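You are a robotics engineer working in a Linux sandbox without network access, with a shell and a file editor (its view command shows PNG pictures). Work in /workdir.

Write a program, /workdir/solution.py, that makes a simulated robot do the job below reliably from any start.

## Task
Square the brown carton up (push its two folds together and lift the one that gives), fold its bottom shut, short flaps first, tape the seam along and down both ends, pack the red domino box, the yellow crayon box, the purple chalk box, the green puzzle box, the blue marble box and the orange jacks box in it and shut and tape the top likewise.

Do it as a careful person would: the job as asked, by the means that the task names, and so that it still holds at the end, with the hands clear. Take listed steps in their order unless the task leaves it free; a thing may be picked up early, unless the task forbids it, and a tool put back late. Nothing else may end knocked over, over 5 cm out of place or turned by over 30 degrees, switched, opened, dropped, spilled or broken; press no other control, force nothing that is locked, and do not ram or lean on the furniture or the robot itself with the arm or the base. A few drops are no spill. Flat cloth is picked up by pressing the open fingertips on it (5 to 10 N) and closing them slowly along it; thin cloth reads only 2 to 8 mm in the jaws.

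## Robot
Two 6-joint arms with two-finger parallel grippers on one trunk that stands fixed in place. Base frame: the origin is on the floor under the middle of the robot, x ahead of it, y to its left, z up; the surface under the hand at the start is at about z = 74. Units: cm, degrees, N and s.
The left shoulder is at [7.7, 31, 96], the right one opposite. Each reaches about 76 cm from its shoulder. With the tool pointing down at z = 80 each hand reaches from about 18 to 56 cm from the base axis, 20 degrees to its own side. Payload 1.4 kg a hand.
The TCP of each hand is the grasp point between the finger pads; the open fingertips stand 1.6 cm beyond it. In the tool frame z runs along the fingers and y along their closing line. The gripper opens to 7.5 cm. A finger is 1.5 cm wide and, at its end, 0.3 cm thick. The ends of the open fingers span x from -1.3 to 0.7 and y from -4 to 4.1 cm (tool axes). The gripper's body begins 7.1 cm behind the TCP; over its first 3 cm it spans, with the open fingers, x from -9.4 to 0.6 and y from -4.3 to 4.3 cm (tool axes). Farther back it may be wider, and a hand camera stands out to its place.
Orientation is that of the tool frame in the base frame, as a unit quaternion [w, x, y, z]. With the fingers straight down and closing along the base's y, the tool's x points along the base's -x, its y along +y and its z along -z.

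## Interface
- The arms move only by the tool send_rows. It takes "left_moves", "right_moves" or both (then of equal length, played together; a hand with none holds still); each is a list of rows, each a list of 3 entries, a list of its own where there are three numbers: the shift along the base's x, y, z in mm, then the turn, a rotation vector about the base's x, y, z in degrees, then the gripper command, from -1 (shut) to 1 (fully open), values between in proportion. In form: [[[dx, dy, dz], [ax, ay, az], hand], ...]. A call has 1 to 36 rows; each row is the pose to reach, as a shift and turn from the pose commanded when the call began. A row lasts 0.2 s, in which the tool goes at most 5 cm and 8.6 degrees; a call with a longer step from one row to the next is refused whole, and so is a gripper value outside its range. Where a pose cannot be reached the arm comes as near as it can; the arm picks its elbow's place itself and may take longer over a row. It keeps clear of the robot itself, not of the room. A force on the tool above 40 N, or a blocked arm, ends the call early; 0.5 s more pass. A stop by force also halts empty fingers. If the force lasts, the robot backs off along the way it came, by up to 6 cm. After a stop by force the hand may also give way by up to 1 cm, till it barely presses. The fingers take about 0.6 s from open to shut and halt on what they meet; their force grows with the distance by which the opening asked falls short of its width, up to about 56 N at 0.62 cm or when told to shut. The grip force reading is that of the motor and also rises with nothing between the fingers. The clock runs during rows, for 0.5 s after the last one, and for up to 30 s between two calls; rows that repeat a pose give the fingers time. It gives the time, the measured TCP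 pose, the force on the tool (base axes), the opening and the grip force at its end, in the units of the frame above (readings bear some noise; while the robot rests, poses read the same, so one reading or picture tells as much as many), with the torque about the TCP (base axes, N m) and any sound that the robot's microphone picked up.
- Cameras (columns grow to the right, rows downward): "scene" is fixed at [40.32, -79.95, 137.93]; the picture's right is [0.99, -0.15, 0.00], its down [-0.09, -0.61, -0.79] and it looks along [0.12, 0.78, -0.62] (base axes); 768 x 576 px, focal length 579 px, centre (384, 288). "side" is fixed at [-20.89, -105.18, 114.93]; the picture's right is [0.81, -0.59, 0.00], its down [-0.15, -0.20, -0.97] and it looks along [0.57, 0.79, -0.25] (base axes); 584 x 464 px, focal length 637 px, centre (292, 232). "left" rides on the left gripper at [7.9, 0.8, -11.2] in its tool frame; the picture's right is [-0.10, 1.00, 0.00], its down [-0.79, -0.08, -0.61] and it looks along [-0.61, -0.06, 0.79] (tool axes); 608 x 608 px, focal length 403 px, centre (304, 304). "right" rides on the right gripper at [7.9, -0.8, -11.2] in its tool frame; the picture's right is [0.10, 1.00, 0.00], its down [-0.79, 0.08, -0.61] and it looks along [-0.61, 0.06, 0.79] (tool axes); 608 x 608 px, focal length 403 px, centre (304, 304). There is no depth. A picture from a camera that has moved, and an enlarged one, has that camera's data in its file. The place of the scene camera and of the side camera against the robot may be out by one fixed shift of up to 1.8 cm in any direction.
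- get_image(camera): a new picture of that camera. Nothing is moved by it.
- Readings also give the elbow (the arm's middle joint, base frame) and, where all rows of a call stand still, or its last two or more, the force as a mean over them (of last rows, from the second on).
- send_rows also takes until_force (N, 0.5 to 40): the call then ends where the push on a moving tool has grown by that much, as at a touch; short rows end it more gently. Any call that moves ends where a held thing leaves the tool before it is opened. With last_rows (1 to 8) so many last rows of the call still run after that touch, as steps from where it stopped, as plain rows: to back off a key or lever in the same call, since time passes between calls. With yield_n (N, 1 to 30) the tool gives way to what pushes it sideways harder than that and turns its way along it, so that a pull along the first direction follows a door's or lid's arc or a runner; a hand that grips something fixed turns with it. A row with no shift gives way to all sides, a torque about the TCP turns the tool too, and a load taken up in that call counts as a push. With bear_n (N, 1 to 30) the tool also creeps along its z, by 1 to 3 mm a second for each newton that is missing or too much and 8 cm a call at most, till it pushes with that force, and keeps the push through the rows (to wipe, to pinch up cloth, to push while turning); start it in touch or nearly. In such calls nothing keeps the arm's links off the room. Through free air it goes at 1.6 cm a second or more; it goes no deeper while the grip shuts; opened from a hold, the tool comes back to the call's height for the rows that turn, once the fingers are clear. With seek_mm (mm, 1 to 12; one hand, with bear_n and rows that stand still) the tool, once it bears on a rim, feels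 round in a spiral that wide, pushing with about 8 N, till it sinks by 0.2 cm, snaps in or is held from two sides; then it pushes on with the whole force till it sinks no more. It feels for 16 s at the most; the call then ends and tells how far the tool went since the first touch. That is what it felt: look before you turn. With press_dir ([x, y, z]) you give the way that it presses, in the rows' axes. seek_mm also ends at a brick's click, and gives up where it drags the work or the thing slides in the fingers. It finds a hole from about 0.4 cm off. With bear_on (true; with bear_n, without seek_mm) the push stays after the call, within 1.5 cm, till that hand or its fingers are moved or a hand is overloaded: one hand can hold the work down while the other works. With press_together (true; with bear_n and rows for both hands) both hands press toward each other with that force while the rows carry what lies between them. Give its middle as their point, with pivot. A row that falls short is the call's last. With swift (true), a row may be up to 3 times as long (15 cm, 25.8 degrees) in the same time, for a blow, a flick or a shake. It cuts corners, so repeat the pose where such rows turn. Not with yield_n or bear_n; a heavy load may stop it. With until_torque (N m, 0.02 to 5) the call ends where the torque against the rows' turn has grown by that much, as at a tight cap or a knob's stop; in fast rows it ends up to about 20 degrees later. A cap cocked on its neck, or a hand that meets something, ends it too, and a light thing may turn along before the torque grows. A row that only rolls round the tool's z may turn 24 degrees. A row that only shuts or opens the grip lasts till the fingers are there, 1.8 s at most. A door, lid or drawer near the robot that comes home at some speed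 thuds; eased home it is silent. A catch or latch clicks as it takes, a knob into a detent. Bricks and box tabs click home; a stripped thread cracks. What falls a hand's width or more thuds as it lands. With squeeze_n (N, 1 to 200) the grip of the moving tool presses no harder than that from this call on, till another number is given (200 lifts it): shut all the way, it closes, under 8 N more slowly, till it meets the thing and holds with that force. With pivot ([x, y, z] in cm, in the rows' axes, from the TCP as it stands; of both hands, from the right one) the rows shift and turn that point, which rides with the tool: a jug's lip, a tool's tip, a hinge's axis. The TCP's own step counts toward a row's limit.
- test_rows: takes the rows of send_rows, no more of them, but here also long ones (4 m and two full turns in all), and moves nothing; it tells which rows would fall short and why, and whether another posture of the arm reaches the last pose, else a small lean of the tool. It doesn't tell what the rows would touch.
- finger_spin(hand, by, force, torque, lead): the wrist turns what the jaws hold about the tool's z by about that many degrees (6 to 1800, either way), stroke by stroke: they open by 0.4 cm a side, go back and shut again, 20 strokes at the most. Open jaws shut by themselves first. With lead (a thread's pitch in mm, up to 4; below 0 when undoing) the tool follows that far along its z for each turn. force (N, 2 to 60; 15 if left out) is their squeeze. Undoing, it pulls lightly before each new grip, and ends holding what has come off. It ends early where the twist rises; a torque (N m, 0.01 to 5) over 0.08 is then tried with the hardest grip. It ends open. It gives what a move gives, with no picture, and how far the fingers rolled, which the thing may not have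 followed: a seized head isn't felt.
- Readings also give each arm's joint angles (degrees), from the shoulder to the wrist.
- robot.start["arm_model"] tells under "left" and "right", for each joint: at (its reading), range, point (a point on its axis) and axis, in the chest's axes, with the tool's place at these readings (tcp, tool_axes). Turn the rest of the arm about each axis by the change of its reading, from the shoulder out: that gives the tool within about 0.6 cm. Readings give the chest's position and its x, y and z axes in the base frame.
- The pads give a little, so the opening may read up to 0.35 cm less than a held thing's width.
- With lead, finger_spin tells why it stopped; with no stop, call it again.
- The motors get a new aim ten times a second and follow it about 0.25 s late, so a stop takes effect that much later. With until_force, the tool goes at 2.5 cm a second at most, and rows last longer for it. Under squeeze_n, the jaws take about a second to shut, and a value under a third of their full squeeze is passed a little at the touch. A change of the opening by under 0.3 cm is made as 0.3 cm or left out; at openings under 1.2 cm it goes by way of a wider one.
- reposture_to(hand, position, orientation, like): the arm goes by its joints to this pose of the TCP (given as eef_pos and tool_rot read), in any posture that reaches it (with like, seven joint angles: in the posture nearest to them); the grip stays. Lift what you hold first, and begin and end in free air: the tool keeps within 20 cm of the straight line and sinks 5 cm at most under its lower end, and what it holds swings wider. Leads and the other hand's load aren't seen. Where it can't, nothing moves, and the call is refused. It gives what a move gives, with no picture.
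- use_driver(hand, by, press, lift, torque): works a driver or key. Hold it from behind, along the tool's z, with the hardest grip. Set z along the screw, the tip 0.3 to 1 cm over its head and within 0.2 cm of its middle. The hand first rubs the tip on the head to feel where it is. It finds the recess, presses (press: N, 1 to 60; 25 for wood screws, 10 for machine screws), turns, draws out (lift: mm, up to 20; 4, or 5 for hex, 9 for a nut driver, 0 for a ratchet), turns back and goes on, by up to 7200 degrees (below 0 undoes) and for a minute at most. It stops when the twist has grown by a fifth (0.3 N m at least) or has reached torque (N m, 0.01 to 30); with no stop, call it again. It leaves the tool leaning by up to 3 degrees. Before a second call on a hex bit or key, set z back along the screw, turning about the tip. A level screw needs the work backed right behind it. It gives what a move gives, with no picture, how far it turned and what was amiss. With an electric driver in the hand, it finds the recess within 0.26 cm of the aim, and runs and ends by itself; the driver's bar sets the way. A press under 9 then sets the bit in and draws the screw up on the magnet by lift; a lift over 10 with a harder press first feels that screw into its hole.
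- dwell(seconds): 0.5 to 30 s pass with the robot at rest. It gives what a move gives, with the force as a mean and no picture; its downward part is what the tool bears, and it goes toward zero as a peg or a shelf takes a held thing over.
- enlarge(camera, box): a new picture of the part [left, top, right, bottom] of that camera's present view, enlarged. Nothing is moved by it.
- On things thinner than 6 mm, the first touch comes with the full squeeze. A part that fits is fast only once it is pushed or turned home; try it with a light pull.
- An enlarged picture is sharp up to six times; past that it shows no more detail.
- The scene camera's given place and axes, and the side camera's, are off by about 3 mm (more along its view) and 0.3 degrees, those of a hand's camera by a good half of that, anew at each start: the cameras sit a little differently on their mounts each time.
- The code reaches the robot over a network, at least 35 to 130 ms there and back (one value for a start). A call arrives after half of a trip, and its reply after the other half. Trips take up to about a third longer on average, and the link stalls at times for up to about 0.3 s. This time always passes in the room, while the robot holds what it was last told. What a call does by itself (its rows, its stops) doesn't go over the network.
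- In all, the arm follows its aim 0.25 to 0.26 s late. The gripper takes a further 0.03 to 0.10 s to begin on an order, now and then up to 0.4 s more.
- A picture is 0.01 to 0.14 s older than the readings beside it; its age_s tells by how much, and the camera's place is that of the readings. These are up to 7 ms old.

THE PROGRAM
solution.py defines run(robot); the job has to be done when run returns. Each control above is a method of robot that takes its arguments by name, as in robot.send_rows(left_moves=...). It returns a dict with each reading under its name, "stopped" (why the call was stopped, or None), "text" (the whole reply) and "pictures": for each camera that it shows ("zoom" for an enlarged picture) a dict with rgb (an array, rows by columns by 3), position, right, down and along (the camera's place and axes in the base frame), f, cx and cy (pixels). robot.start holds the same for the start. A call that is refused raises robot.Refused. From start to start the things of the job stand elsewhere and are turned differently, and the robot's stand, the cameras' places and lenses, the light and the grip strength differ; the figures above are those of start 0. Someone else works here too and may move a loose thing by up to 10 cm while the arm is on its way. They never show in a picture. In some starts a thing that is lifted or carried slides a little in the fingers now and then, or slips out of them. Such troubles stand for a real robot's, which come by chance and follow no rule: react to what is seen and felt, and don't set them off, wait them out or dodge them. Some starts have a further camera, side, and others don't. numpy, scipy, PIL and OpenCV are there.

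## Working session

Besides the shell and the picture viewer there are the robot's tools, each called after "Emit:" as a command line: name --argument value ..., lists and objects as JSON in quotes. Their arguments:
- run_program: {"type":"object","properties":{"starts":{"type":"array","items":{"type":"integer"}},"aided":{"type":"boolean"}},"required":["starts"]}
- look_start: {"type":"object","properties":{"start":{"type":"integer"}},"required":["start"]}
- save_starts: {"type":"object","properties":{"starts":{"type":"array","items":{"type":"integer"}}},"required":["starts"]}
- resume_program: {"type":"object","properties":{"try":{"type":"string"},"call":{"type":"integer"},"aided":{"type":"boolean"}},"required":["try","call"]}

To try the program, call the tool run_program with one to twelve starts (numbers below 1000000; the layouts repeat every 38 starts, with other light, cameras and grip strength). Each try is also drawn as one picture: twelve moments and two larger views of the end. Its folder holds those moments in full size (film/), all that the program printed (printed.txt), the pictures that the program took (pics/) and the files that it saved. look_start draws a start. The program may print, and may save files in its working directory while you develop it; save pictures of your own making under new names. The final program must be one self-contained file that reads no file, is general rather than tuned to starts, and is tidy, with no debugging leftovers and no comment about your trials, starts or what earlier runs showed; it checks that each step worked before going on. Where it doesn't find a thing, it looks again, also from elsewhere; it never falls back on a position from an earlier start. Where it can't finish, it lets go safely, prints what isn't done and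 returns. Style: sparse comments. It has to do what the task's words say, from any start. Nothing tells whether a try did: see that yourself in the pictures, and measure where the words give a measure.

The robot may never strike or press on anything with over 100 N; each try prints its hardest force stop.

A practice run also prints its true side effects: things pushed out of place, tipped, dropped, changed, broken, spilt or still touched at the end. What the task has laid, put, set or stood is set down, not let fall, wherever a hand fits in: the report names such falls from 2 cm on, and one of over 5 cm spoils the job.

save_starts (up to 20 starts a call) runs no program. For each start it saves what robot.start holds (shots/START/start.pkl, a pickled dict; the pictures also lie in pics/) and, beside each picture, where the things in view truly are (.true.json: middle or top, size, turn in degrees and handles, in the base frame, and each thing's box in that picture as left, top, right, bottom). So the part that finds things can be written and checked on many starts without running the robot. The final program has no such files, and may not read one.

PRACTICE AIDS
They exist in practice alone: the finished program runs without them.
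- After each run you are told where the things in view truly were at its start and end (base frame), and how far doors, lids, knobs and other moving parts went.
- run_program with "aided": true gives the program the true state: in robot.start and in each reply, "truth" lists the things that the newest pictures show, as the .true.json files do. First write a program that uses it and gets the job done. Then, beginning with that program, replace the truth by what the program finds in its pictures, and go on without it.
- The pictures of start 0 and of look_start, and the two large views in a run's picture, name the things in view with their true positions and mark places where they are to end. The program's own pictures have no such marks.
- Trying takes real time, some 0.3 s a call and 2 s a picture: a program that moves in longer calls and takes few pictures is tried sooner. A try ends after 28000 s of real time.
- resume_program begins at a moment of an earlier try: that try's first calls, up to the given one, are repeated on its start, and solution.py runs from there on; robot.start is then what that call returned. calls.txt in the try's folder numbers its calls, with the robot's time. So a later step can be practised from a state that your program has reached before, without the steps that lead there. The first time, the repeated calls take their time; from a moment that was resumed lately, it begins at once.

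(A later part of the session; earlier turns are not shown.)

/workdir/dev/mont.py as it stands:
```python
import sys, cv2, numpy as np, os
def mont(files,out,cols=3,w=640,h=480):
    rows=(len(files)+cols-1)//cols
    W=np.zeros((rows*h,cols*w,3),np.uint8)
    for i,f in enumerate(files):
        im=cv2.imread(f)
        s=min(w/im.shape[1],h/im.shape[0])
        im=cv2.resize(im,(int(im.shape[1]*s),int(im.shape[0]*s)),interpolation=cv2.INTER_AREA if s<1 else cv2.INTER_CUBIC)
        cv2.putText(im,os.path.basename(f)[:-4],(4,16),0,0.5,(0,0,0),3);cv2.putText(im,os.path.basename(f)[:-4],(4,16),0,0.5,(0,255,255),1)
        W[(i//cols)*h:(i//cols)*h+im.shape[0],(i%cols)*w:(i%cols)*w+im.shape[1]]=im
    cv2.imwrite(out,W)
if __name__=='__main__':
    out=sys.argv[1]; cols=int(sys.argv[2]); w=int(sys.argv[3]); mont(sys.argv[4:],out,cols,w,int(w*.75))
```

```bash
cd /workdir && cat src2/d_bot.py
```

```text
# ---------------------------------------------------------------- motion

FINGER = np.array([(0.7, 0, 1.6), (-1.3, 0, 1.6), (0.7, 0.3, 1.6), (-1.3, 0.3, 1.6), (0.7, 0, -0.5), (-3.2, 0, -0.5),
                   (-1, 1.0, -0.5), (0.7, 0, -3), (-5.6, 0, -3), (-1.5, 2.0, -3), (0.7, 0, -6.5), (-8.8, 0, -6.5),
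                   (-0.5, 3.3, -6.5), (-4, 3.5, -6.5)])
PALM = np.array([(x, y, z) for x in (-9.4, -4.4, 0.6) for y in (-4.5, 0, 4.5) for z in (-7.1, -11)])
LENS, SIGHT = vec(7.9, 0, -11.2), unit(vec(-0.61, 0, 0.79))
FINGER_EDGES = [(0, 4), (4, 7), (7, 10), (1, 5), (5, 8), (8, 11), (2, 6), (3, 6), (6, 9), (9, 12), (9, 13), (13, 11)]
MOST_LEAD = 9.2
TRUNK = np.array([(0, y, 85, 11) for y in range(-36, 37, 9)] + [(0, 0, z, 8) for z in range(95, 140, 9)], float)


@lru_cache(maxsize=None)
def outline(opening):
    """Points strewn over the hand, in the tool's frame."""
    finger = np.vstack([np.linspace(FINGER[i], FINGER[j], 4) for i, j in FINGER_EDGES]) + (0, opening / 2, 0)
    camera = LENS + 1.6 * np.vstack([np.eye(3), -np.eye(3)])
    neck = [(-4.4 + 3.8 * cosd(a), 3.8 * sind(a), z) for a in range(0, 360, 45) for z in (-14, -18)]
    return np.vstack([finger, finger * (1, -1, 1), PALM, camera, np.linspace(LENS, (1, 0, -12), 4), neck])


class Arm(Linkage):
    """What one arm is meant to do, and the command that makes its soft joints do it."""

    def __init__(self, hand):
        super().__init__(hand)
        self.name, self.nominal, self.mount = hand, Linkage(hand), np.zeros(6)
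        self.goal = self.sent = self.turning = None
        self.opening, self.push, self.way, self.trim = 7.5, np.zeros(3), np.zeros(6), np.zeros(6)
        self.lag = np.array([-STICTION, STICTION])
        self.carry()

    def carry(self, shape=None, grip=np.eye(4), weight=0.0, tip=FINGERTIP):
        """What the hand holds, the tool's pose in that thing's frame, its weight and the tool's point that counts."""
        self.load = apply(inv(grip), shape.rows[::3, 0]) if shape else np.zeros((0, 3))
        self.grip, self.weight, self.tip = grip, weight, tip

    def strength(self, T, push):
        """The share of this push that the arm can give before it counts as blocked."""
        q = self.ik(T)[0]
        return min(1.0, MOST_LEAD / (gap(self.fk(q + self.give(q, push, self.tip)), self.fk(q))[0] + 1e-6))

    def command(self, T, push):
        q, push = self.ik(T)[0], push * self.strength(T, push)
        moved = np.abs(q - self.turning) > 0.15
        self.way = np.where(moved, np.sign(q - self.turning), self.way)
        self.turning = np.where(moved, q, self.turning)
        lead = self.give(q, push, self.tip)
        if self.weight:
            lead += self.give(q, Z * self.weight, apply(inv(self.grip), 2.5 * Z))
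        q = np.clip(q + lead + self.trim + np.where(self.way > 0, self.lag[1], self.lag[0]), Q_LOW, Q_HIGH)
        q[2] = max(q[2], FORE_BEND + 6)
        return self.nominal.fk(q)

    def learn(self, before, now):
        """Notes by how much each joint has stopped short of its command, after a move through free air."""
        short = np.clip(self.nominal.ik(self.sent)[0] - now, -2.5, 2.5)
        for side, sign in enumerate((-1, 1)):
            telling = (self.way == sign) & ((now - before) * sign > 2)
            self.lag[side] += 0.35 * telling * (short - self.lag[side])

    def pieces(self, q, opening):
        """The arm as convex pieces, each of points and a radius."""
        shoulder, elbow, pitch, wrist, T = self.chain(q)
        fingers = [(apply(T, (FINGER + (0, opening / 2, 0)) * (1, s, 1)), 0.0) for s in (-1, 1)]
        links = ((apply(T, (-4.4, 0, -12)), wrist, 3.8, 2), (wrist, pitch, 4.6, 3), (pitch, elbow, 3.8, 6),
                 (elbow, shoulder, 4.3, 6), (apply(T, LENS), apply(T, (1, 0, -13)), 1.6, 3))
        return fingers + [(apply(T, PALM), 0.0)] + [(np.linspace(a, b, n), r) for a, b, r, n in links]

    def from_trunk(self, q):
        balls = self.balls(q)
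        return distance(balls[np.linalg.norm(balls[:, :3] - self.base, axis=1) > 20], TRUNK)

    def balls(self, q, opening=None):
        pieces = self.pieces(q, self.opening if opening is None else opening) + [(apply(self.fk(q), self.load), 0.0)]
        return np.vstack([np.column_stack([pts, np.full(len(pts), r)]) for pts, r in pieces])


def distance(balls, others):
    return (np.linalg.norm(balls[:, None, :3] - others[:, :3], axis=2) - balls[:, 3:] - others[:, 3]).min()


class Bot:
    """Moves the hands through poses given in the base frame, and takes pictures."""

    def __init__(self, robot):
        self.robot, self.last, self.heard = robot, robot.start, ""
        self.arm = {h: Arm(h) for h in HANDS}
        self.scene, self.scene_error = robot.start["pictures"]["scene"], np.zeros(6)
        self.obstacles, self.gains = {}, {}
        for h, arm in self.arm.items():
            arm.opening, arm.turning = self.width(h), self.joints(h)
            arm.sent, arm.goal = self.reported(h), self.read(h)

    def reported(self, hand):
        w, x, y, z = self.last[hand + "_tool_rot"]
        return pose(self.last[hand + "_eef_pos"], Rotation.from_quat([x, y, z, w]).as_matrix())

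    def joints(self, hand):
        return self.arm[hand].nominal.ik(self.reported(hand))[0]

    def read(self, hand):
        return self.arm[hand].fk(self.joints(hand))

    def goal(self, hand):
        return self.arm[hand].goal

    def width(self, hand):
        return float(self.last[hand + "_gripper_width"])

    def tip(self, hand):
        return apply(self.read(hand), self.arm[hand].tip)

    def miss(self, hand):
        return self.tip(hand) - apply(self.goal(hand), self.arm[hand].tip)

    def send(self, rows, opening=None, **options):
        """Sends commands as they are, splitting long steps. Returns the reason if they were cut short."""
        rows = {h: [self.arm[h].sent] + r for h, r in rows.items()}
        fine = {h: [] for h in rows}
        for i in range(1, len(next(iter(rows.values())))):
            steps = np.array([gap(r[i - 1], r[i]) for r in rows.values()]) / (4.9, 8.4)
            n = max(1, int(np.ceil(steps.max())))
            for h, r in rows.items():
                fine[h] += [blend(r[i - 1], r[i], (k + 1) / n) for k in range(n)]
        count, grips = len(next(iter(fine.values()))), {}
        for h in fine:
            arm = self.arm[h]
            old, arm.opening = arm.opening, (opening or {}).get(h, arm.opening)
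            grips[h] = np.clip(2 * np.linspace(old, arm.opening, count + 1)[1:] / 7.5 - 1, -1, 1)
        for first in range(0, count, 36):
            moves = {}
            for h, r in fine.items():
                arm = self.arm[h]
                moves[h + "_moves"] = [[(10 * (T[:3, 3] - arm.sent[:3, 3])).tolist(),
                                        to_rotvec(T[:3, :3] @ arm.sent[:3, :3].T).tolist(), float(grip)]
                                       for T, grip in zip(r[first:first + 36], grips[h][first:])]
            try:
                self.last = self.robot.send_rows(**moves, **options)
            except self.robot.Refused as refusal:
                raise Failure(f"a move was refused: {refusal}")
            for h, r in fine.items():
                self.arm[h].sent = r[first:first + 36][-1]
            self.heard += "".join(line for line in self.last["text"].splitlines() if line.startswith("heard"))
            why = self.last["stopped"] or "; ".join(str(v) for k, v in self.last.items() if "out of reach" in k)
            if why:
                for h in fine:
                    self.arm[h].sent = self.reported(h)
                # a pinched flap that turns on its crease is reported as lost, though the jaws still have it
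                lost = re.search(r"row (\d+) \((\w+) hand\).*left the tool", why)
                if lost and not self.arm[lost[2]].weight and self.width(lost[2]) > 0.1:
                    return self.send({h: r[min(first + int(lost[1]), count - 1):] for h, r in fine.items()}, **options)
                for h in fine:
                    self.arm[h].goal, self.arm[h].push, self.arm[h].trim = self.read(h), np.zeros(3), np.zeros(6)
                return why
        return None

    def play(self, poses, push=None, **options):
        """One row for each pose; a hand's push changes evenly to the new one on the way."""
        poses = {**{h: [self.goal(h)] for h in push or {}}, **poses}
        count, rows = max(len(p) for p in poses.values()), {}
        for h, path in poses.items():
            arm = self.arm[h]
            old, new = arm.push, np.asarray((push or {}).get(h, arm.push), float)
            rows[h] = [arm.command(path[min(i, len(path) - 1)], old + (new - old) * (i + 1) / count)
                       for i in range(count)]
            arm.goal, arm.push = path[-1], new
        why = self.send(rows, **options)
        if why:
            raise Failure(why)

    def move(self, step=2.5, turn=6.0, rows=1, **ways):
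        """Straight lines through each hand's waypoints; the hands pass their waypoints together."""
        options = {k: ways.pop(k) for k in list(ways) if k not in HANDS}
        ways = {h: [self.goal(h)] + (w if isinstance(w, list) else [w]) for h, w in ways.items()}
        poses = {h: [] for h in ways}
        for i in range(1, max(len(w) for w in ways.values())):
            ends = {h: (w[min(i - 1, len(w) - 1)], w[min(i, len(w) - 1)]) for h, w in ways.items()}
            n = max(max(gap(*e)[0] / step, gap(*e)[1] / turn) for e in ends.values())
            n = max(rows, int(np.ceil(n - 1e-6)))
            for h, e in ends.items():
                poses[h] += [self.arm[h].eased(blend(*e, (k + 1) / n), self.arm[h].tip) for k in range(n)]
        if not options and not any(np.any(self.arm[h].push) for h in poses):
            poses = {h: path + path[-1:] * 2 for h, path in poses.items()}
        self.play(poses, **options)

    def press(self, rows=4, **forces):
        self.play({h: [self.goal(h)] * rows for h in forces}, forces)

    def settle(self, *hands, within=0.2, tries=3):
        """In free air: trims the commands until the tips are where they are meant to be."""
        for _ in range(tries):
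            off = [h for h in hands if np.linalg.norm(self.miss(h)) > within]
            if not off:
                break
            for h in off:
                arm = self.arm[h]
                error = arm.ik(arm.goal)[0] - self.joints(h)
                error[np.abs(error) < 0.2 * STICTION + 0.05] = 0
                reverse = error * arm.way < 0
                arm.trim = np.clip(arm.trim + np.where(reverse, 0.3, 0.9) * error, -2.5, 2.5)
                arm.way = np.where(error != 0, np.sign(error), arm.way)
            self.play({h: [self.goal(h)] * 2 for h in off})

    def creep(self, hand, path):
        """In free air, pose by pose: what the joints fall short by at each is added to the next command."""
        arm = self.arm[hand]
        for T in path:
            self.move(**{hand: T}, step=1.4, turn=3.5)
            if np.linalg.norm(self.miss(hand)) < 2.5:
                arm.trim = np.clip(arm.trim + 0.75 * (arm.ik(arm.goal)[0] - self.joints(hand)), -3, 3)

    def jaws(self, rows=4, squeeze=None, **widths):
        """Sets the openings, in cm."""
        for h, w in widths.items():
            self.arm[h].opening = w
        options = {} if squeeze is None else {"squeeze_n": squeeze}
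        self.send({h: [self.arm[h].sent] * rows for h in widths}, **options)

    def room(self, hand, q, opening=None, but=()):
        """How far the arm, at these joint angles, keeps from the table, the things, the trunk and the other arm."""
        other = self.arm[OTHER[hand]]
        balls = self.arm[hand].balls(q, opening)
        gaps = [distance(balls, other.balls(other.ik(other.goal)[0])) - 1.5, self.arm[hand].from_trunk(q)]
        gaps += [(shape.clearance(apply(inv(T), balls[:, :3])) - balls[:, 3]).min()
                 for name, (shape, T) in self.obstacles.items() if name not in but]
        return min(gaps + ([] if "table" in but else [(balls[:, 2] - balls[:, 3]).min() - TABLE - 3]))

    def route(self, hand, stations, step):
        arm, path = self.arm[hand], [stations[0]]
        for a, b in zip(stations, stations[1:]):
            probe = [arm.fk(a + (b - a) * t) for t in np.linspace(0, 1, 5)]
            n = 4 * max(max(gap(A, B)[0] / step, gap(A, B)[1] / (2 * step)) for A, B in zip(probe, probe[1:]))
            path += list(np.linspace(a, b, int(np.ceil(n)) + 1)[1:])
        return path

    def travel(self, hand, goal, step=3.5):
        """Goes by the joints, over or round whatever is in the way."""
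        arm = self.arm[hand]
        ends = [self.goal(hand), arm.eased(goal, arm.tip)]
        if arm.margin(ends[1]) < -1:
            raise Failure(f"the {hand} hand cannot reach {goal[:3, 3].round()}")
        qs = [arm.ik(T)[0] for T in ends]
        tight = [min(self.room(hand, q), 2.5) - 0.3 for q in qs]

        def aside(T, up, back):
            U = shifted(T, up * Z + back * unit((arm.base - T[:3, 3]) * (1, 1, 0)))
            return arm.ik(arm.eased(U, arm.tip))[0]

        def slack(path, floor):
            least = np.inf
            for i, q in enumerate(path):
                wanted = min(2.5, tight[0] + 0.5 * i, tight[1] + 0.5 * (len(path) - 1 - i))
                least = min(least, self.room(hand, q) - wanted)
                if least < floor:
                    break
            return least

        detours = [(0, 0), (5, 0), (10, 0), (16, 2), (3, 9), (11, 10), (20, 10), (8, 18)]
        best = (-np.inf, None)
        for first, second in sorted(((a, b) for a in detours for b in detours), key=lambda p: np.sum(p)):
            vias = [aside(T, *d) for T, d in zip(ends, (first, second)) if any(d)]
            if all((q > Q_LOW).all() and (q < Q_HIGH).all() for q in vias):
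                path = self.route(hand, [qs[0], *vias, qs[1]], step)
                best = max(best, (slack(path, best[0]), path), key=lambda b: b[0])
                if best[0] >= 0:
                    break
        if best[0] < -2:
            raise Failure(f"the {hand} hand finds no free way to {goal[:3, 3].round()}")
        arm.trim = np.zeros(6)
        self.play({hand: [arm.fk(q) for q in best[1][1:]] + [ends[1]] * 3})
        if not arm.weight:
            arm.learn(best[1][max(-5, -len(best[1]))], self.joints(hand))

    def veil(self, hand, q, points):
        """The share of the points that the arm, at these joint angles, hides from the scene camera."""
        balls, eye = self.arm[hand].balls(q), np.asarray(self.scene["position"])
        rays = (points - eye) / np.linalg.norm(points - eye, axis=1, keepdims=True)
        off = np.linalg.norm(np.cross(balls[:, None, :3] - eye, rays), axis=2)
        return (off < 1.25 * balls[:, 3:] + 2.5).any(0).mean()

    def rests(self, hand):
        """Joint angles at which the hand is up and out of the way."""
        arm = self.arm[hand]
        turns = [rot(Z, arm.side * azimuth) for azimuth in range(-30, 76, 15)]
        poses = [pose(arm.base + R @ vec(r, 0, 6), R @ aim(leaning(X, 10), -X)) for R in turns for r in (19, 28)]
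        return [q for q, _ in map(arm.ik, poses) if self.room(hand, q) > 5]

    def stand_back(self, points, hands=HANDS):
        """Takes the hands up and out of the scene camera's way to the points."""
        for h in hands:
            arm = self.arm[h]
            now = arm.ik(arm.goal)[0]
            choices = [now] * int(self.room(h, now) > 3) + self.rests(h)
            if choices:
                q = min(choices, key=lambda q: self.veil(h, q, points) + 0.002 * gap(arm.fk(q), arm.goal)[0])
                if q is not now:
                    self.travel(h, arm.fk(q))

    def make_way(self, hand, *poses):
        """Takes the other arm back if it is near the hand's way through these poses."""
        arm, other = self.arm[hand], self.arm[OTHER[hand]]
        stations = [arm.ik(arm.eased(T, arm.tip))[0] for T in (arm.goal, *poses)]
        way = np.vstack([arm.balls(a + t * (b - a)) for a, b in zip(stations, stations[1:]) for t in (0.5, 0.75, 1)])
        if not np.any(other.push) and distance(way, other.balls(other.ik(other.goal)[0])) < 6:
            rest = max(self.rests(other.name), default=None,
                       key=lambda q: min(12, distance(way, other.balls(q))) - 0.02 * gap(other.fk(q), other.goal)[0])
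            if rest is not None:
                self.travel(other.name, other.fk(rest))

    def picture(self, camera, around=None, radius=0.0):
        """A new picture; of the scene camera, enlarged about a point."""
        if camera in HANDS:
            self.last = self.robot.dwell(seconds=0.5)
        if around is None or camera != "scene":
            return self.robot.get_image(camera=camera)["pictures"][camera]
        whole = View(self.scene, camera_pose(self.scene))
        height, width = whole.free.shape
        half = np.array([4 / 3, 1]) * whole.f * radius / np.linalg.norm(around - whole.T[:3, 3])
        half *= min(1.0, width / 2 / half[0], height / 2 / half[1])
        middle = np.clip(whole.project(around), half, (width, height) - half)
        box = [int(c) for c in (*(middle - half), *(middle + half))]
        return self.robot.enlarge(camera=camera, box=box)["pictures"]["zoom"]

    def lens(self, view):
        """The true pose of a view's camera, as far as the errors of the robot are known."""
        if view.camera not in HANDS:
            return nudged(view.given, self.scene_error)
        arm = self.arm[view.camera]
        return nudged(arm.fk(view.joints) @ inv(arm.nominal.fk(view.joints)) @ view.given, arm.mount)

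    def view(self, camera, around=None, radius=0.0, picture=None):
        picture = picture or self.picture(camera, around, radius)
        view = View(picture, camera_pose(picture))
        view.camera, view.given = camera, view.T
        view.joints = self.joints(camera) if camera in HANDS else None
        view.T = self.lens(view)
        for h, arm in self.arm.items():
            pieces = arm.pieces(self.joints(h), self.width(h))
            for pts, radius in pieces[:3] if h == camera else pieces:
                view.cover(pts, 1.25 * radius + (0.6 if h == camera else 1.2))
        if self.gains.get(camera) is None:
            self.gains[camera] = view.cast()
        view.develop(np.ones(3) if self.gains[camera] is None else self.gains[camera])
        return view


def camera_pose(picture):
    left, _, right = np.linalg.svd(np.column_stack([picture[k] for k in ("right", "down", "along")]).astype(float))
    return pose(picture["position"], left @ right)


def watching(target, eye, side):
    """The tool's pose with its camera at the eye and the target in the free upper half of the picture."""
    sight = rot(Y, 14) @ SIGHT
    return reaching(eye, aim(np.asarray(target) - eye, side) @ aim(sight, X).T, LENS)
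```

```bash
cd /workdir && python3 dev/mont.py pics/a.png 2 640 runs/078_start0/s206*.png runs/078_start0/s207*.png runs/078_start0/s214*.png runs/078_start0/s215*.png; grep -n "^1261\|^1260" runs/078_start0/calls.txt | cut -c1-600; cat src2/f_look.py
```

```text
1260:1260 1983.4 s send_rows
1261:1261 1984.7 s send_rows


# ---------------------------------------------------------------- finding things

# the colour that gives a thing away, its height and the size of its patch
MARKS = {"carton": ("card", 0.5, 20), "gun": ("tape", 4, 8), **{c: (c, 0.7 * s[2], 4) for c, s in TOYS.items()}}
BENCH = np.array([(x, y, TABLE + 2) for x in (32, 44, 56) for y in range(-50, 40, 12)], float)


class Lookout:
    """Knows where the things are."""

    def __init__(self, robot):
        self.bot = Bot(robot)
        self.things, self.held, self.table_views = self.bot.obstacles, {}, []
        self.table = self.gun_home = None

    def where(self, name):
        return self.things[name][1]

    def corners(self, name):
        shape, T = self.things[name]
        return apply(T, shape.corners)

    def glance(self, hand, target, away=34.0, side=None, steep=65):
        """A view of the target from the hand's camera, or None if the arm cannot get one."""
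        bot, arm, choices = self.bot, self.bot.arm[hand], []
        home = unit((arm.base - target) * (1, 1, 0) if side is None else side)
        for rise, bearing, far in product((75, 60, 45, 33), (0, -35, 35), (1, 1.3)):
            side = rot(Z, bearing) @ home
            T = watching(target, target + far * away * (side * cosd(rise) + Z * sind(rise)), side)
            q, margin = arm.ik(T)
            if margin > 5 and bot.room(hand, q) > 4:
                choices.append((abs(rise - steep) + abs(bearing) / 3 + 50 * far, T))
        if not choices:
            return None
        bot.travel(hand, min(choices, key=lambda c: c[0])[1])
        return bot.view(hand)

    def scan(self, view, name, shapes):
        """The best sighting of the thing among the patches of its colour, or None."""
        colour, height, size = MARKS[name]
        others = [(s, T) for n, (s, T) in self.things.items() if n in ("gun", "sign") and n != name]
        found = []
        for p in spots(view, colour, height, size, 4):
            taken = any(s.clearance(apply(inv(T), p + 2 * Z)) < 1 for s, T in others)
            if not taken and (name not in TOYS or self.table is None or self.table.inset([p]) > -4):
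                found += [locate([view], shape, pose(p), 2 + size / 3, 90 if name in TOYS else 180) for shape in shapes]
        return max((s for s in found if s.sure), key=lambda s: s.merit, default=None)

    def sweep(self, hands, near):
        """Views of the table: the scene camera's, then the hands', nearest first."""
        self.bot.stand_back(BENCH if near is None else near + 6 * np.vstack([np.eye(3), -np.eye(3)[:2]]))
        yield self.bot.view("scene", vec(46, 8, TABLE) if near is None else near, 32)
        yield self.bot.view("scene")
        targets = [(h, vec(x, y * self.bot.arm[h].side, TABLE)) for h in hands for y in (15, 55, 35, -5) for x in (42, 62)]
        if near is not None:
            targets = [(hands[0], near)] + sorted(targets, key=lambda t: np.linalg.norm(t[1] - near))
        for hand, target in targets:
            self.bot.stand_back(target[None], [h for h in HANDS if h != hand])
            view = self.glance(hand, target)
            if view:
                yield view

    def search(self, name, shapes, hands=HANDS):
        near = self.where(name)[:3, 3] if name in self.things else None
        for view in self.sweep(hands, near):
            seen = self.scan(view, name, shapes)
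            if seen:
                self.things[name] = seen.shape, seen.T
                return view
        raise Failure(f"the {name} is not to be found")

    def see_carton(self, shapes=None, guess=None, reach=1.5, turn=5.0, free=(), views=()):
        """Finds the carton near the guess, in the likeliest of these shapes. The free hands may go and look."""
        bot = self.bot
        shapes, guess = shapes or [self.things["carton"][0]], self.where("carton") if guess is None else guess
        middle = guess[:3, 3] + shapes[0].middle * Z
        bot.stand_back(apply(guess, shapes[0].corners[::3]), free)
        views = [bot.view("scene", middle, 21 + reach), *views]

        def best(reach, turn):
            return max((locate(views, shape, guess, reach, turn) for shape in shapes), key=lambda s: s.merit)

        seen = best(reach, turn)
        if not seen.sure or seen.share < 0.8 or seen.doubt > 0.15:
            idle = [h for h in HANDS if not np.any(bot.arm[h].push) and all(v.camera != h for v in views)]
            views += filter(None, (self.glance(h, middle, 40) if h in free else bot.view(h) for h in idle))
            seen = best(reach, turn)
        if not seen.fair:
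            views[0] = bot.view("scene", middle, 36)
            seen = best(14, 45)
        expect(seen.fair, "the carton is not to be seen as it should be")
        self.things["carton"] = seen.shape, seen.T
        return views

    def calibrate(self):
        """Takes the flat carton as a target, to learn where the hands and the cameras truly are."""
        bot = self.bot
        for _ in range(3):
            self.search("carton", [FLAT])
            bot.stand_back(self.corners("carton")[::3])
            T = self.where("carton")
            views = [bot.view("scene", T[:3, 3], 26)]
            sign = locate([bot.view("scene")], SIGN, pose(T[:3, 3] + 24 * X), 26, 45)
            if sign.sure:
                self.things["sign"] = SIGN, sign.T
            for hand in HANDS:
                for U in viewpoints(bot, hand, T[:3, 3], 8):
                    bot.travel(hand, U)
                    views.append(bot.view(hand))
                bot.stand_back(self.corners("carton")[::3], [hand])
            views.append(bot.view("scene", T[:3, 3], 26))
            fits = [(v, resect(v, FLAT, T, 2 if v.camera == "scene" else 6)) for v in views]
            fits = [(v, cov) for v, cov in fits if cov is not None]
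            T, misfit = adjust(bot, fits, T)
            good = [v.camera for (v, _), m in zip(fits, misfit) if m < 6]
            if good.count("scene") == 2 and min(good.count(h) for h in HANDS) >= 5:
                break
        else:
            raise Failure("the cameras and the arms do not agree")
        for h, arm in bot.arm.items():
            arm.goal, arm.turning = bot.read(h), bot.joints(h)
        for view in views:
            view.T = bot.lens(view)
        self.things["carton"], self.table_views = (FLAT, T), views[::2]

    def survey(self):
        bot = self.bot
        bot.stand_back(BENCH)
        whole, close = bot.view("scene"), bot.view("scene", vec(48, 14, TABLE), 30)
        if "sign" in self.things:
            self.things["sign"] = SIGN, locate([whole], SIGN, self.where("sign"), 4, 4).T
        looks = [self.glance("right", vec(x, y, TABLE), 40) for x, y in ((58, -58), (38, -62))]
        looks = [v for v in looks if v]
        self.table, self.table_views = Tabletop(self.table_views + [whole] + looks), []
        for name, views in [("gun", looks + [whole])] + [(colour, [close, whole]) for colour in TOYS]:
            shape = GUN if name == "gun" else toy(name, TOYS[name])
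            seen = next(filter(None, (self.scan(v, name, [shape]) for v in views)), None)
            if seen:
                self.things[name] = shape, seen.T
            else:
                self.search(name, [shape], HANDS[::-1] if name == "gun" else HANDS)
        self.gun_home = self.where("gun")
```

View /workdir/pics/a.png

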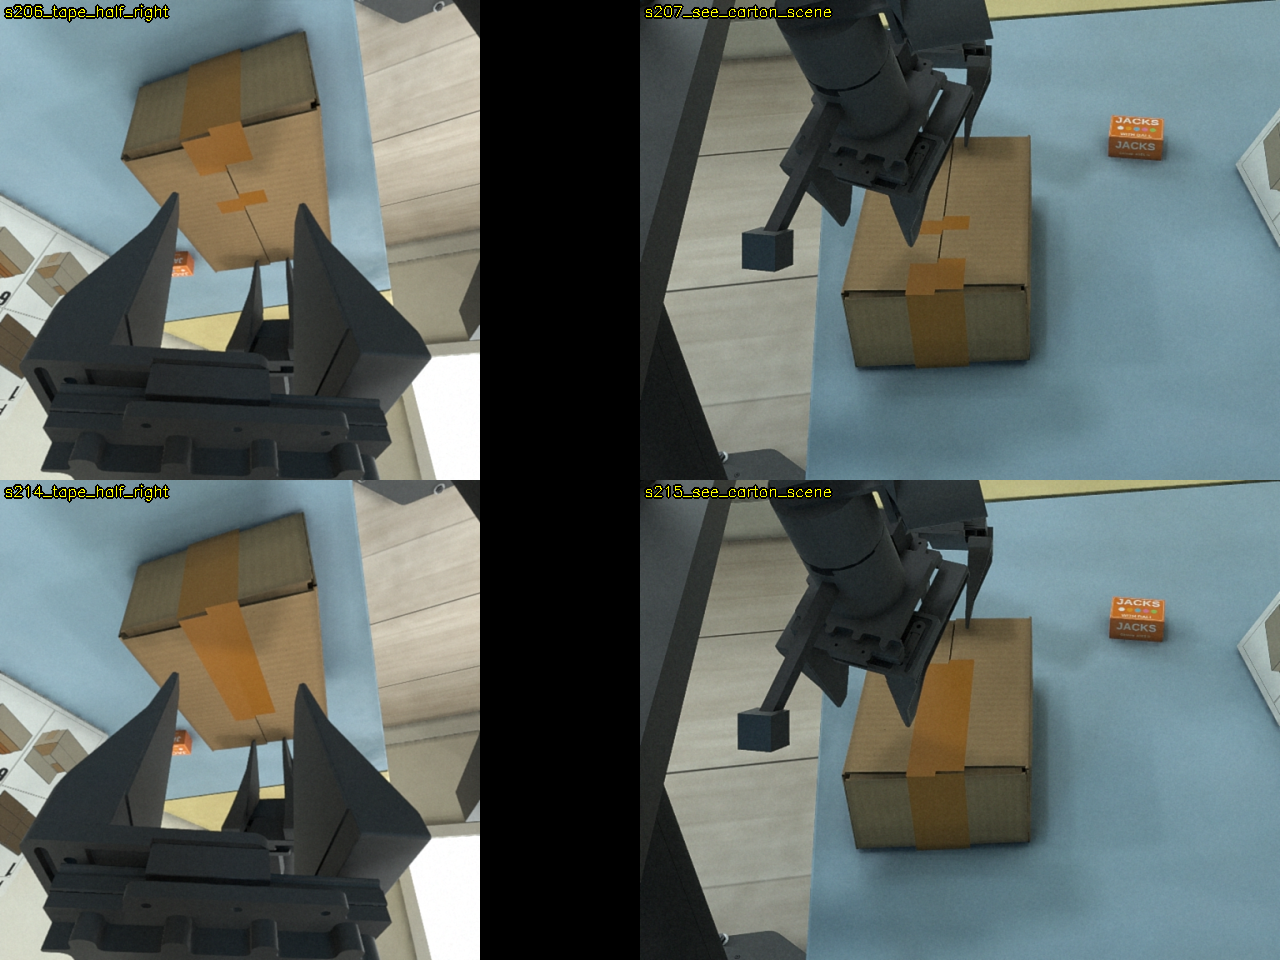

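```bash
cd /workdir && grep -n "go:" runs/078_start0/trace.txt | cut -d' ' -f1,3- | sed 's/ r[0-9] w/ w/g; s/^[0-9]*://' | sed 's/l \[[^]]*\] e\[[^]]*\] w[0-9.]* p\[[^]]*\]//' | cut -c1-120 | head -40; cat dev/ed.py; cat mk.sh
```

```text
1129  r [ 41.  -27.6  77.8] e[1.4 0.  0.8] w2.18
1133  r [ 40.6 -24.6  77.7] e[0.6 0.6 0.7] w2.18 p[0. 1. 0.]
1134  r [ 40.8 -24.3  77.8] e[1.1 0.2 1. ] w2.18 p[0. 3. 1.]
1135  r [ 40.9 -24.2  78.3] e[ 1.6 -0.1  1.5] w2.2 p[1. 5. 1.]
1136  r [ 39.9 -24.   79.5] e[ 1.  -0.1  0.7] w2.18 p[1. 5. 1.] heard: rip
1137  r [ 39.4 -23.9  81. ] e[ 0.4 -0.1  0.3] w2.18 p[1. 5. 1.]
1138  r [ 39.5 -23.9  82.3] e[ 0.1  0.  -0.1] w2.18 p[1. 5. 1.] heard: rip
1139  r [ 39.3 -24.   83.2] e[-0.4 -0.1 -0.4] w2.18 p[0. 3. 0.]
1140  r [ 39.8 -23.   85.8] e[-0.5  0.8  0.2] w2.18 p[0. 0. 0.]
1141  r [ 39.6 -22.2  85. ] e[-1.2 -0.2 -0.4] w2.18
1142  r [ 40.  -21.5  84.6] e[-1.3  0.6  0.1] w2.18 p[ 0.  1. -6.] heard: rip
1143  r [ 40.2 -21.1  84.6] e[-1.4  0.6  0. ] w2.18 p[ 0.  1. -7.]
1144  r [ 41.  -19.3  84.6] e[-1.1  0.4 -0. ] w2.18 p[ 0.  1. -7.]
1145  r [ 41.3 -17.4  84.6] e[-0.9  0.3  0. ] w2.18 p[ 0.  1. -7.]
1149  r [ 41.4 -15.2  84.6] e[-1.  0.  0.] w2.18 p[ 0.  1. -7.]
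1150  r [ 41.9 -13.3  84.7] e[-0.8 -0.1  0.1] w2.18 p[ 0.  1. -7.] heard: snap, rip
1151  r [ 42.1 -11.2  84.7] e[-0.7  0.   0. ] w2.18 p[ 0.  1. -7.]
1152  r [ 42.8 -11.   85.3] e[0.1 0.3 0.6] w2.18
1153  r [ 42.2 -11.   88.1] e[-0.5  0.2 -0.5] w2.18
1154  r [ 40.8 -20.2  93.1] e[-0.5  0.9 -0.2] w2.18 heard: snap
1155  r [ 39.  -30.5  90.2] e[-0.8  1.5 -0. ] w2.18
1192  r [ 40.2 -27.   77.3] e[0.6 0.5 0.3] w2.18
1196  r [ 40.6 -24.9  77.7] e[0.7 0.2 0.7] w2.18 p[0. 1. 0.]
1197  r [ 40.7 -24.6  77.8] e[1.2 0.1 0.9] w2.18 p[1. 4. 1.]
1198  r [ 40.8 -24.4  78.2] e[1.7 0.  1.4] w2.18 p[1. 6. 1.] heard: rip
1199  r [ 39.8 -24.2  79.7] e[ 1.2 -0.1  0.9] w2.18 p[1. 6. 1.] heard: snap, rip
1200  r [ 39.3 -24.2  81.3] e[ 0.6 -0.1  0.5] w2.18 p[1. 6. 1.]
1201  r [ 39.5 -24.2  82.7] e[ 0.3 -0.1  0.3] w2.18 p[1. 6. 1.] heard: rip
1202  r [ 40.  -23.6  84.6] e[0.5 0.5 1. ] w2.18 p[1. 3. 0.]
1203  r [ 39.1 -23.4  85.6] e[-0.5  0.6  0. ] w2.18 p[0. 0. 0.]
1204  r [ 39.4 -22.5  84.8] e[-1.1 -0.3 -0.6] w2.18
1205  r [ 40.4 -22.3  84.6] e[-0.5 -0.   0.1] w2.18 p[ 0.  1. -7.] heard: rip
1206  r [ 40.3 -21.7  84.6] e[-0.7 -0.3 -0. ] w2.18 p[ 0.  1. -8.] heard: rip
1207  r [ 40.9 -19.3  84.6] e[-0.5  0.1  0. ] w2.18 p[ 0.  1. -8.] heard: rip
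1208  r [ 41.1 -17.3  84.6] e[-0.5  0.1 -0. ] w2.18 p[ 0.  1. -8.] heard: rip
1209  r [ 41.4 -15.3  84.6] e[-0.5 -0.3  0. ] w2.18 p[ 0.  1. -8.] heard: rip
1210  r [ 41.9 -13.2  84.7] e[-0.2 -0.2  0. ] w2.18 p[ 0.  1. -8.]
1211  r [ 42.  -10.7  84.7] e[-0.3  0.3  0. ] w2.18 p[ 0.  1. -8.] heard: rip
1212  r [ 42.6 -11.   85.1] e[ 0.3 -0.2  0.5] w2.18
1213  r [ 42.1 -10.9  88.4] e[-0.2 -0.2 -0.3] w2.18
def sub(f,a,b,n=1):
    f=f if '/' in f else next(x for x in __import__('glob').glob('/workdir/src2/'+f+'_*.py'))
    s=open(f).read(); assert a in s,(f,a); open(f,'w').write(s.replace(a,b) if n==0 else s.replace(a,b,n))
def between(f,a,b,new):
    f=f if '/' in f else next(x for x in __import__('glob').glob('/workdir/src2/'+f+'_*.py'))
    s=open(f).read(); i=s.index(a); k=s.index(b,i+1) if b else len(s); open(f,'w').write(s[:i]+new+s[k:])
#!/bin/bash
# usage: mk.sh exp/file.py  -> solution.py = src2/*.py + dev2 + file
cd /workdir; cat src2/*.py exp/dev2.py "$@" > solution.py; python3 -m py_compile solution.py && echo built
```

```bash
cd /workdir && sed -n '/^class Sighting/,$p' src2/b_see.py; cat src2/c_things.py; sed -n '/^def carton/,/^$/p' src2/a_kin.py | head -5
```

```text
class Sighting:
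    """A pose of a shape, with the number of its edge points in sight, the share that fits and its doubt in cm."""

    def __init__(self, views, shape, T, reaches=(0.8, 0.5, 0.3, 0.2), move=slid, doubt=(3.0, 3.0, 30.0)):
        x = np.zeros(len(doubt))
        for reach in reaches:
            pairs = [(v, *v.edges(shape, move(T, x), reach)) for v in views]
            scales = [np.linalg.norm(v.T[:3, 3] - T[:3, 3]) / v.f for v in views]

            def misses(x):
                U = move(T, x)
                return np.concatenate([((v.project(apply(U, p)) - at) * n).sum(1) * scale
                                       for (v, p, at, n, _), scale in zip(pairs, scales)])

            x, H = robust_fit(misses, x, reach / 2, np.array(doubt) * 8)
        self.shape, self.T, self.count = shape, move(T, x), sum(pair[4] for pair in pairs)
        self.share = (np.abs(misses(x)) < 0.2).sum() / max(self.count, 1)
        self.doubt = 0.4 * np.sqrt(np.diag(np.linalg.inv(H))[:2].sum())
        scores = np.array([v.agreement(shape, self.T, np.zeros((1, 3)), 0.35) for v in views])[..., 0]
        self.score = scores[:, 0].sum() / max(scores[:, 1].sum(), 0.3)
        self.merit = self.score + self.share
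        found = sum(len(v.edges(shape, self.T, 0.35)[0]) for v in views) / max(self.count, 1)
        self.fair = self.count >= 40 and self.doubt < 0.3 and found + self.score > 0.5
        self.sure = self.fair and self.share > 0.55 and self.score > 0.25


def locate(views, shape, guess, reach, turn):
    """Looks for the shape on the table, up to reach (cm) and turn (degrees) from the guess."""
    radius = np.linalg.norm(shape.corners[:, :2], axis=1).max()
    step, poses = float(np.clip(reach / 3, 0.5, min(2.0, radius / 4))), [guess]
    while True:
        pace = np.degrees(1.3 * step / radius)
        grid = step * np.arange(-int(reach / step + 0.5), int(reach / step + 0.5) + 1)
        shifts = np.array([(x, y, 0) for x in grid for y in grid])
        ranked = []
        for T in poses:
            for yaw in pace * np.arange(-int(turn / pace + 0.5), int(turn / pace + 0.5) + 1):
                U = slid(T, (0, 0, yaw))
                score = sum(v.agreement(shape, U, shifts, 0.8 * step)[0] for v in views)
                ranked.append((score.max(), shifted(U, shifts[score.argmax()])))
        ranked.sort(key=lambda r: -r[0])
        poses = []
        for score, T in ranked:
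            apart = all(gap(T, U)[0] > 1.5 * step or gap(T, U)[1] > 2.5 * pace for U in poses)
            if apart and len(poses) < 3 and score >= ranked[0][0] - 0.3 * abs(ranked[0][0]):
                poses.append(T)
        if step <= 0.7:
            return max((Sighting(views, shape, T) for T in poses), key=lambda s: s.merit)
        step, reach, turn = step / 2, step, pace


def from_above(view, colour, height=0.0):
    """For each cell of a level over the table: whether the view shows it, and how much it is of the colour."""
    pixels = view.project(CELLS + height * Z)
    free = view.sample(view.free, pixels)
    return free, free * view.sample(view.likeness(colour), pixels)


def spots(view, colour, height, size, count):
    """Where patches of a colour, about that many cm across, lie at a height over the table."""
    heat = ndimage.gaussian_filter(from_above(view, colour, height)[1], 0.7 * size)
    peaks = np.argwhere((heat == ndimage.maximum_filter(heat, int(2 * size))) & (heat > 0.15))
    return [CELLS[i, j] for i, j in sorted(peaks, key=lambda p: -heat[p[0], p[1]])[:count]]


class Tabletop:
    """The outline of the table, from the views that show its colour."""

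    def __init__(self, views):
        seen, blue = np.sum([from_above(v, "table") for v in views], 0)
        solid = ndimage.binary_opening((blue > 0.7 * seen) & (seen > 0.9), iterations=3)
        labels, count = ndimage.label(solid)
        sizes = np.bincount(labels.ravel())
        keep = solid & (sizes[labels] > 0.15 * sizes[1:].max(initial=0))
        if not keep.any():
            raise Failure("the table is not to be seen")
        self.outline = Prism(cv2.convexHull(CELLS[keep][:, :2].astype(np.float32))[:, 0], -1e3, 1e3, "table")
        self.bare = blue > 0.5 * seen

    def inset(self, pts):
        """How far inside the table's edge the outermost of the points lies."""
        return -self.outline.outside(np.asarray(pts, float)).max()


# ---------------------------------------------------------------- the things

LONG, WIDE, BOARD, FLAP, HINGE = 11.0, 7.5, 0.35, 7.62, 4.57


def panels(wall, bottom, top, frame):
    """The carton's boards. In the frame, at its middle, x runs along the long walls and y to its top."""
    lean, parts = WIDE * vec(cosd(wall), 0, sind(wall)), []
    folds = [-LONG * X - lean, LONG * X - lean, LONG * X + lean, -LONG * X + lean]
    for i in range(4):
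        a, b = folds[i], folds[(i + 1) % 4]
        half, hinge = np.linalg.norm(b - a) / 2, HINGE - BOARD * (i % 2)
        T = frame @ pose((a + b) / 2, np.column_stack([unit(b - a), Y, np.cross(unit(b - a), Y)]))
        parts.append(block((-half, half), (-hinge, hinge), (-BOARD, 0), "card", T))
        for end, angle in ((-1, bottom[i]), (1, top[i])):
            if angle is not None:
                F = T @ pose((0, end * hinge, -BOARD / 2), rot(X, end * angle))
                parts.append(block((0.25 - half, half - 0.25), (0, end * FLAP), (-BOARD / 2, BOARD / 2), "card", F))
    return parts


OPEN, SHUT = (0, 0, 0, 0), (90, 90, 90, 90)


@lru_cache(maxsize=None)
def carton(roll, wall=90, bottom=OPEN, top=OPEN):
    """The carton on the table, rolled about its length: 0 on a long wall, -90 bottom up, 90 upright."""
    frame = pose(R=rot(X, roll))
    low = min(part.corners[:, 2].min() for part in panels(wall, bottom, top, frame))
    shape = Shape(panels(wall, bottom, top, shifted(frame, -low * Z)), 1.0)
    shape.middle, shape.roll, shape.wall, shape.flaps = -low, roll, wall, (0, 0, 0)
    return shape


TOYS = {"red": (10, 4.8, 3.4), "yellow": (9.2, 5.2, 2.2), "purple": (8.5, 4.5, 2.6),
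        "green": (7.5, 5.5, 3.6), "blue": (7, 5, 3.6), "orange": (6.2, 4.4, 3.0)}


@lru_cache(maxsize=None)
def toy(colour, size):
    shape = Shape([block((-size[0] / 2, size[0] / 2), (-size[1] / 2, size[1] / 2), (0, size[2]), colour)], 0.6)
    shape.size = size
    return shape


ROLLER, HANDLE = vec(10.9, -6.1, 3.2), vec(-8.6, -3.0, 2.3)
GUN = Shape([disc((0, 0), 5.4, (0.8, 5.6), "tape"), disc((0, 0), 3.65, (5.5, 5.65), "red"),
             block((-18.8, -5.8), (-4.1, -1.9), (1.7, 4.1), "red"), disc(ROLLER, 1.2, (0.8, 5.6), "black")], 0.7)
SIGN = Shape([block((0, 0.4), (-21.1, 21.1), (0, 30.1), "white", pose(R=rot(Y, 30)))], 1.5)
```

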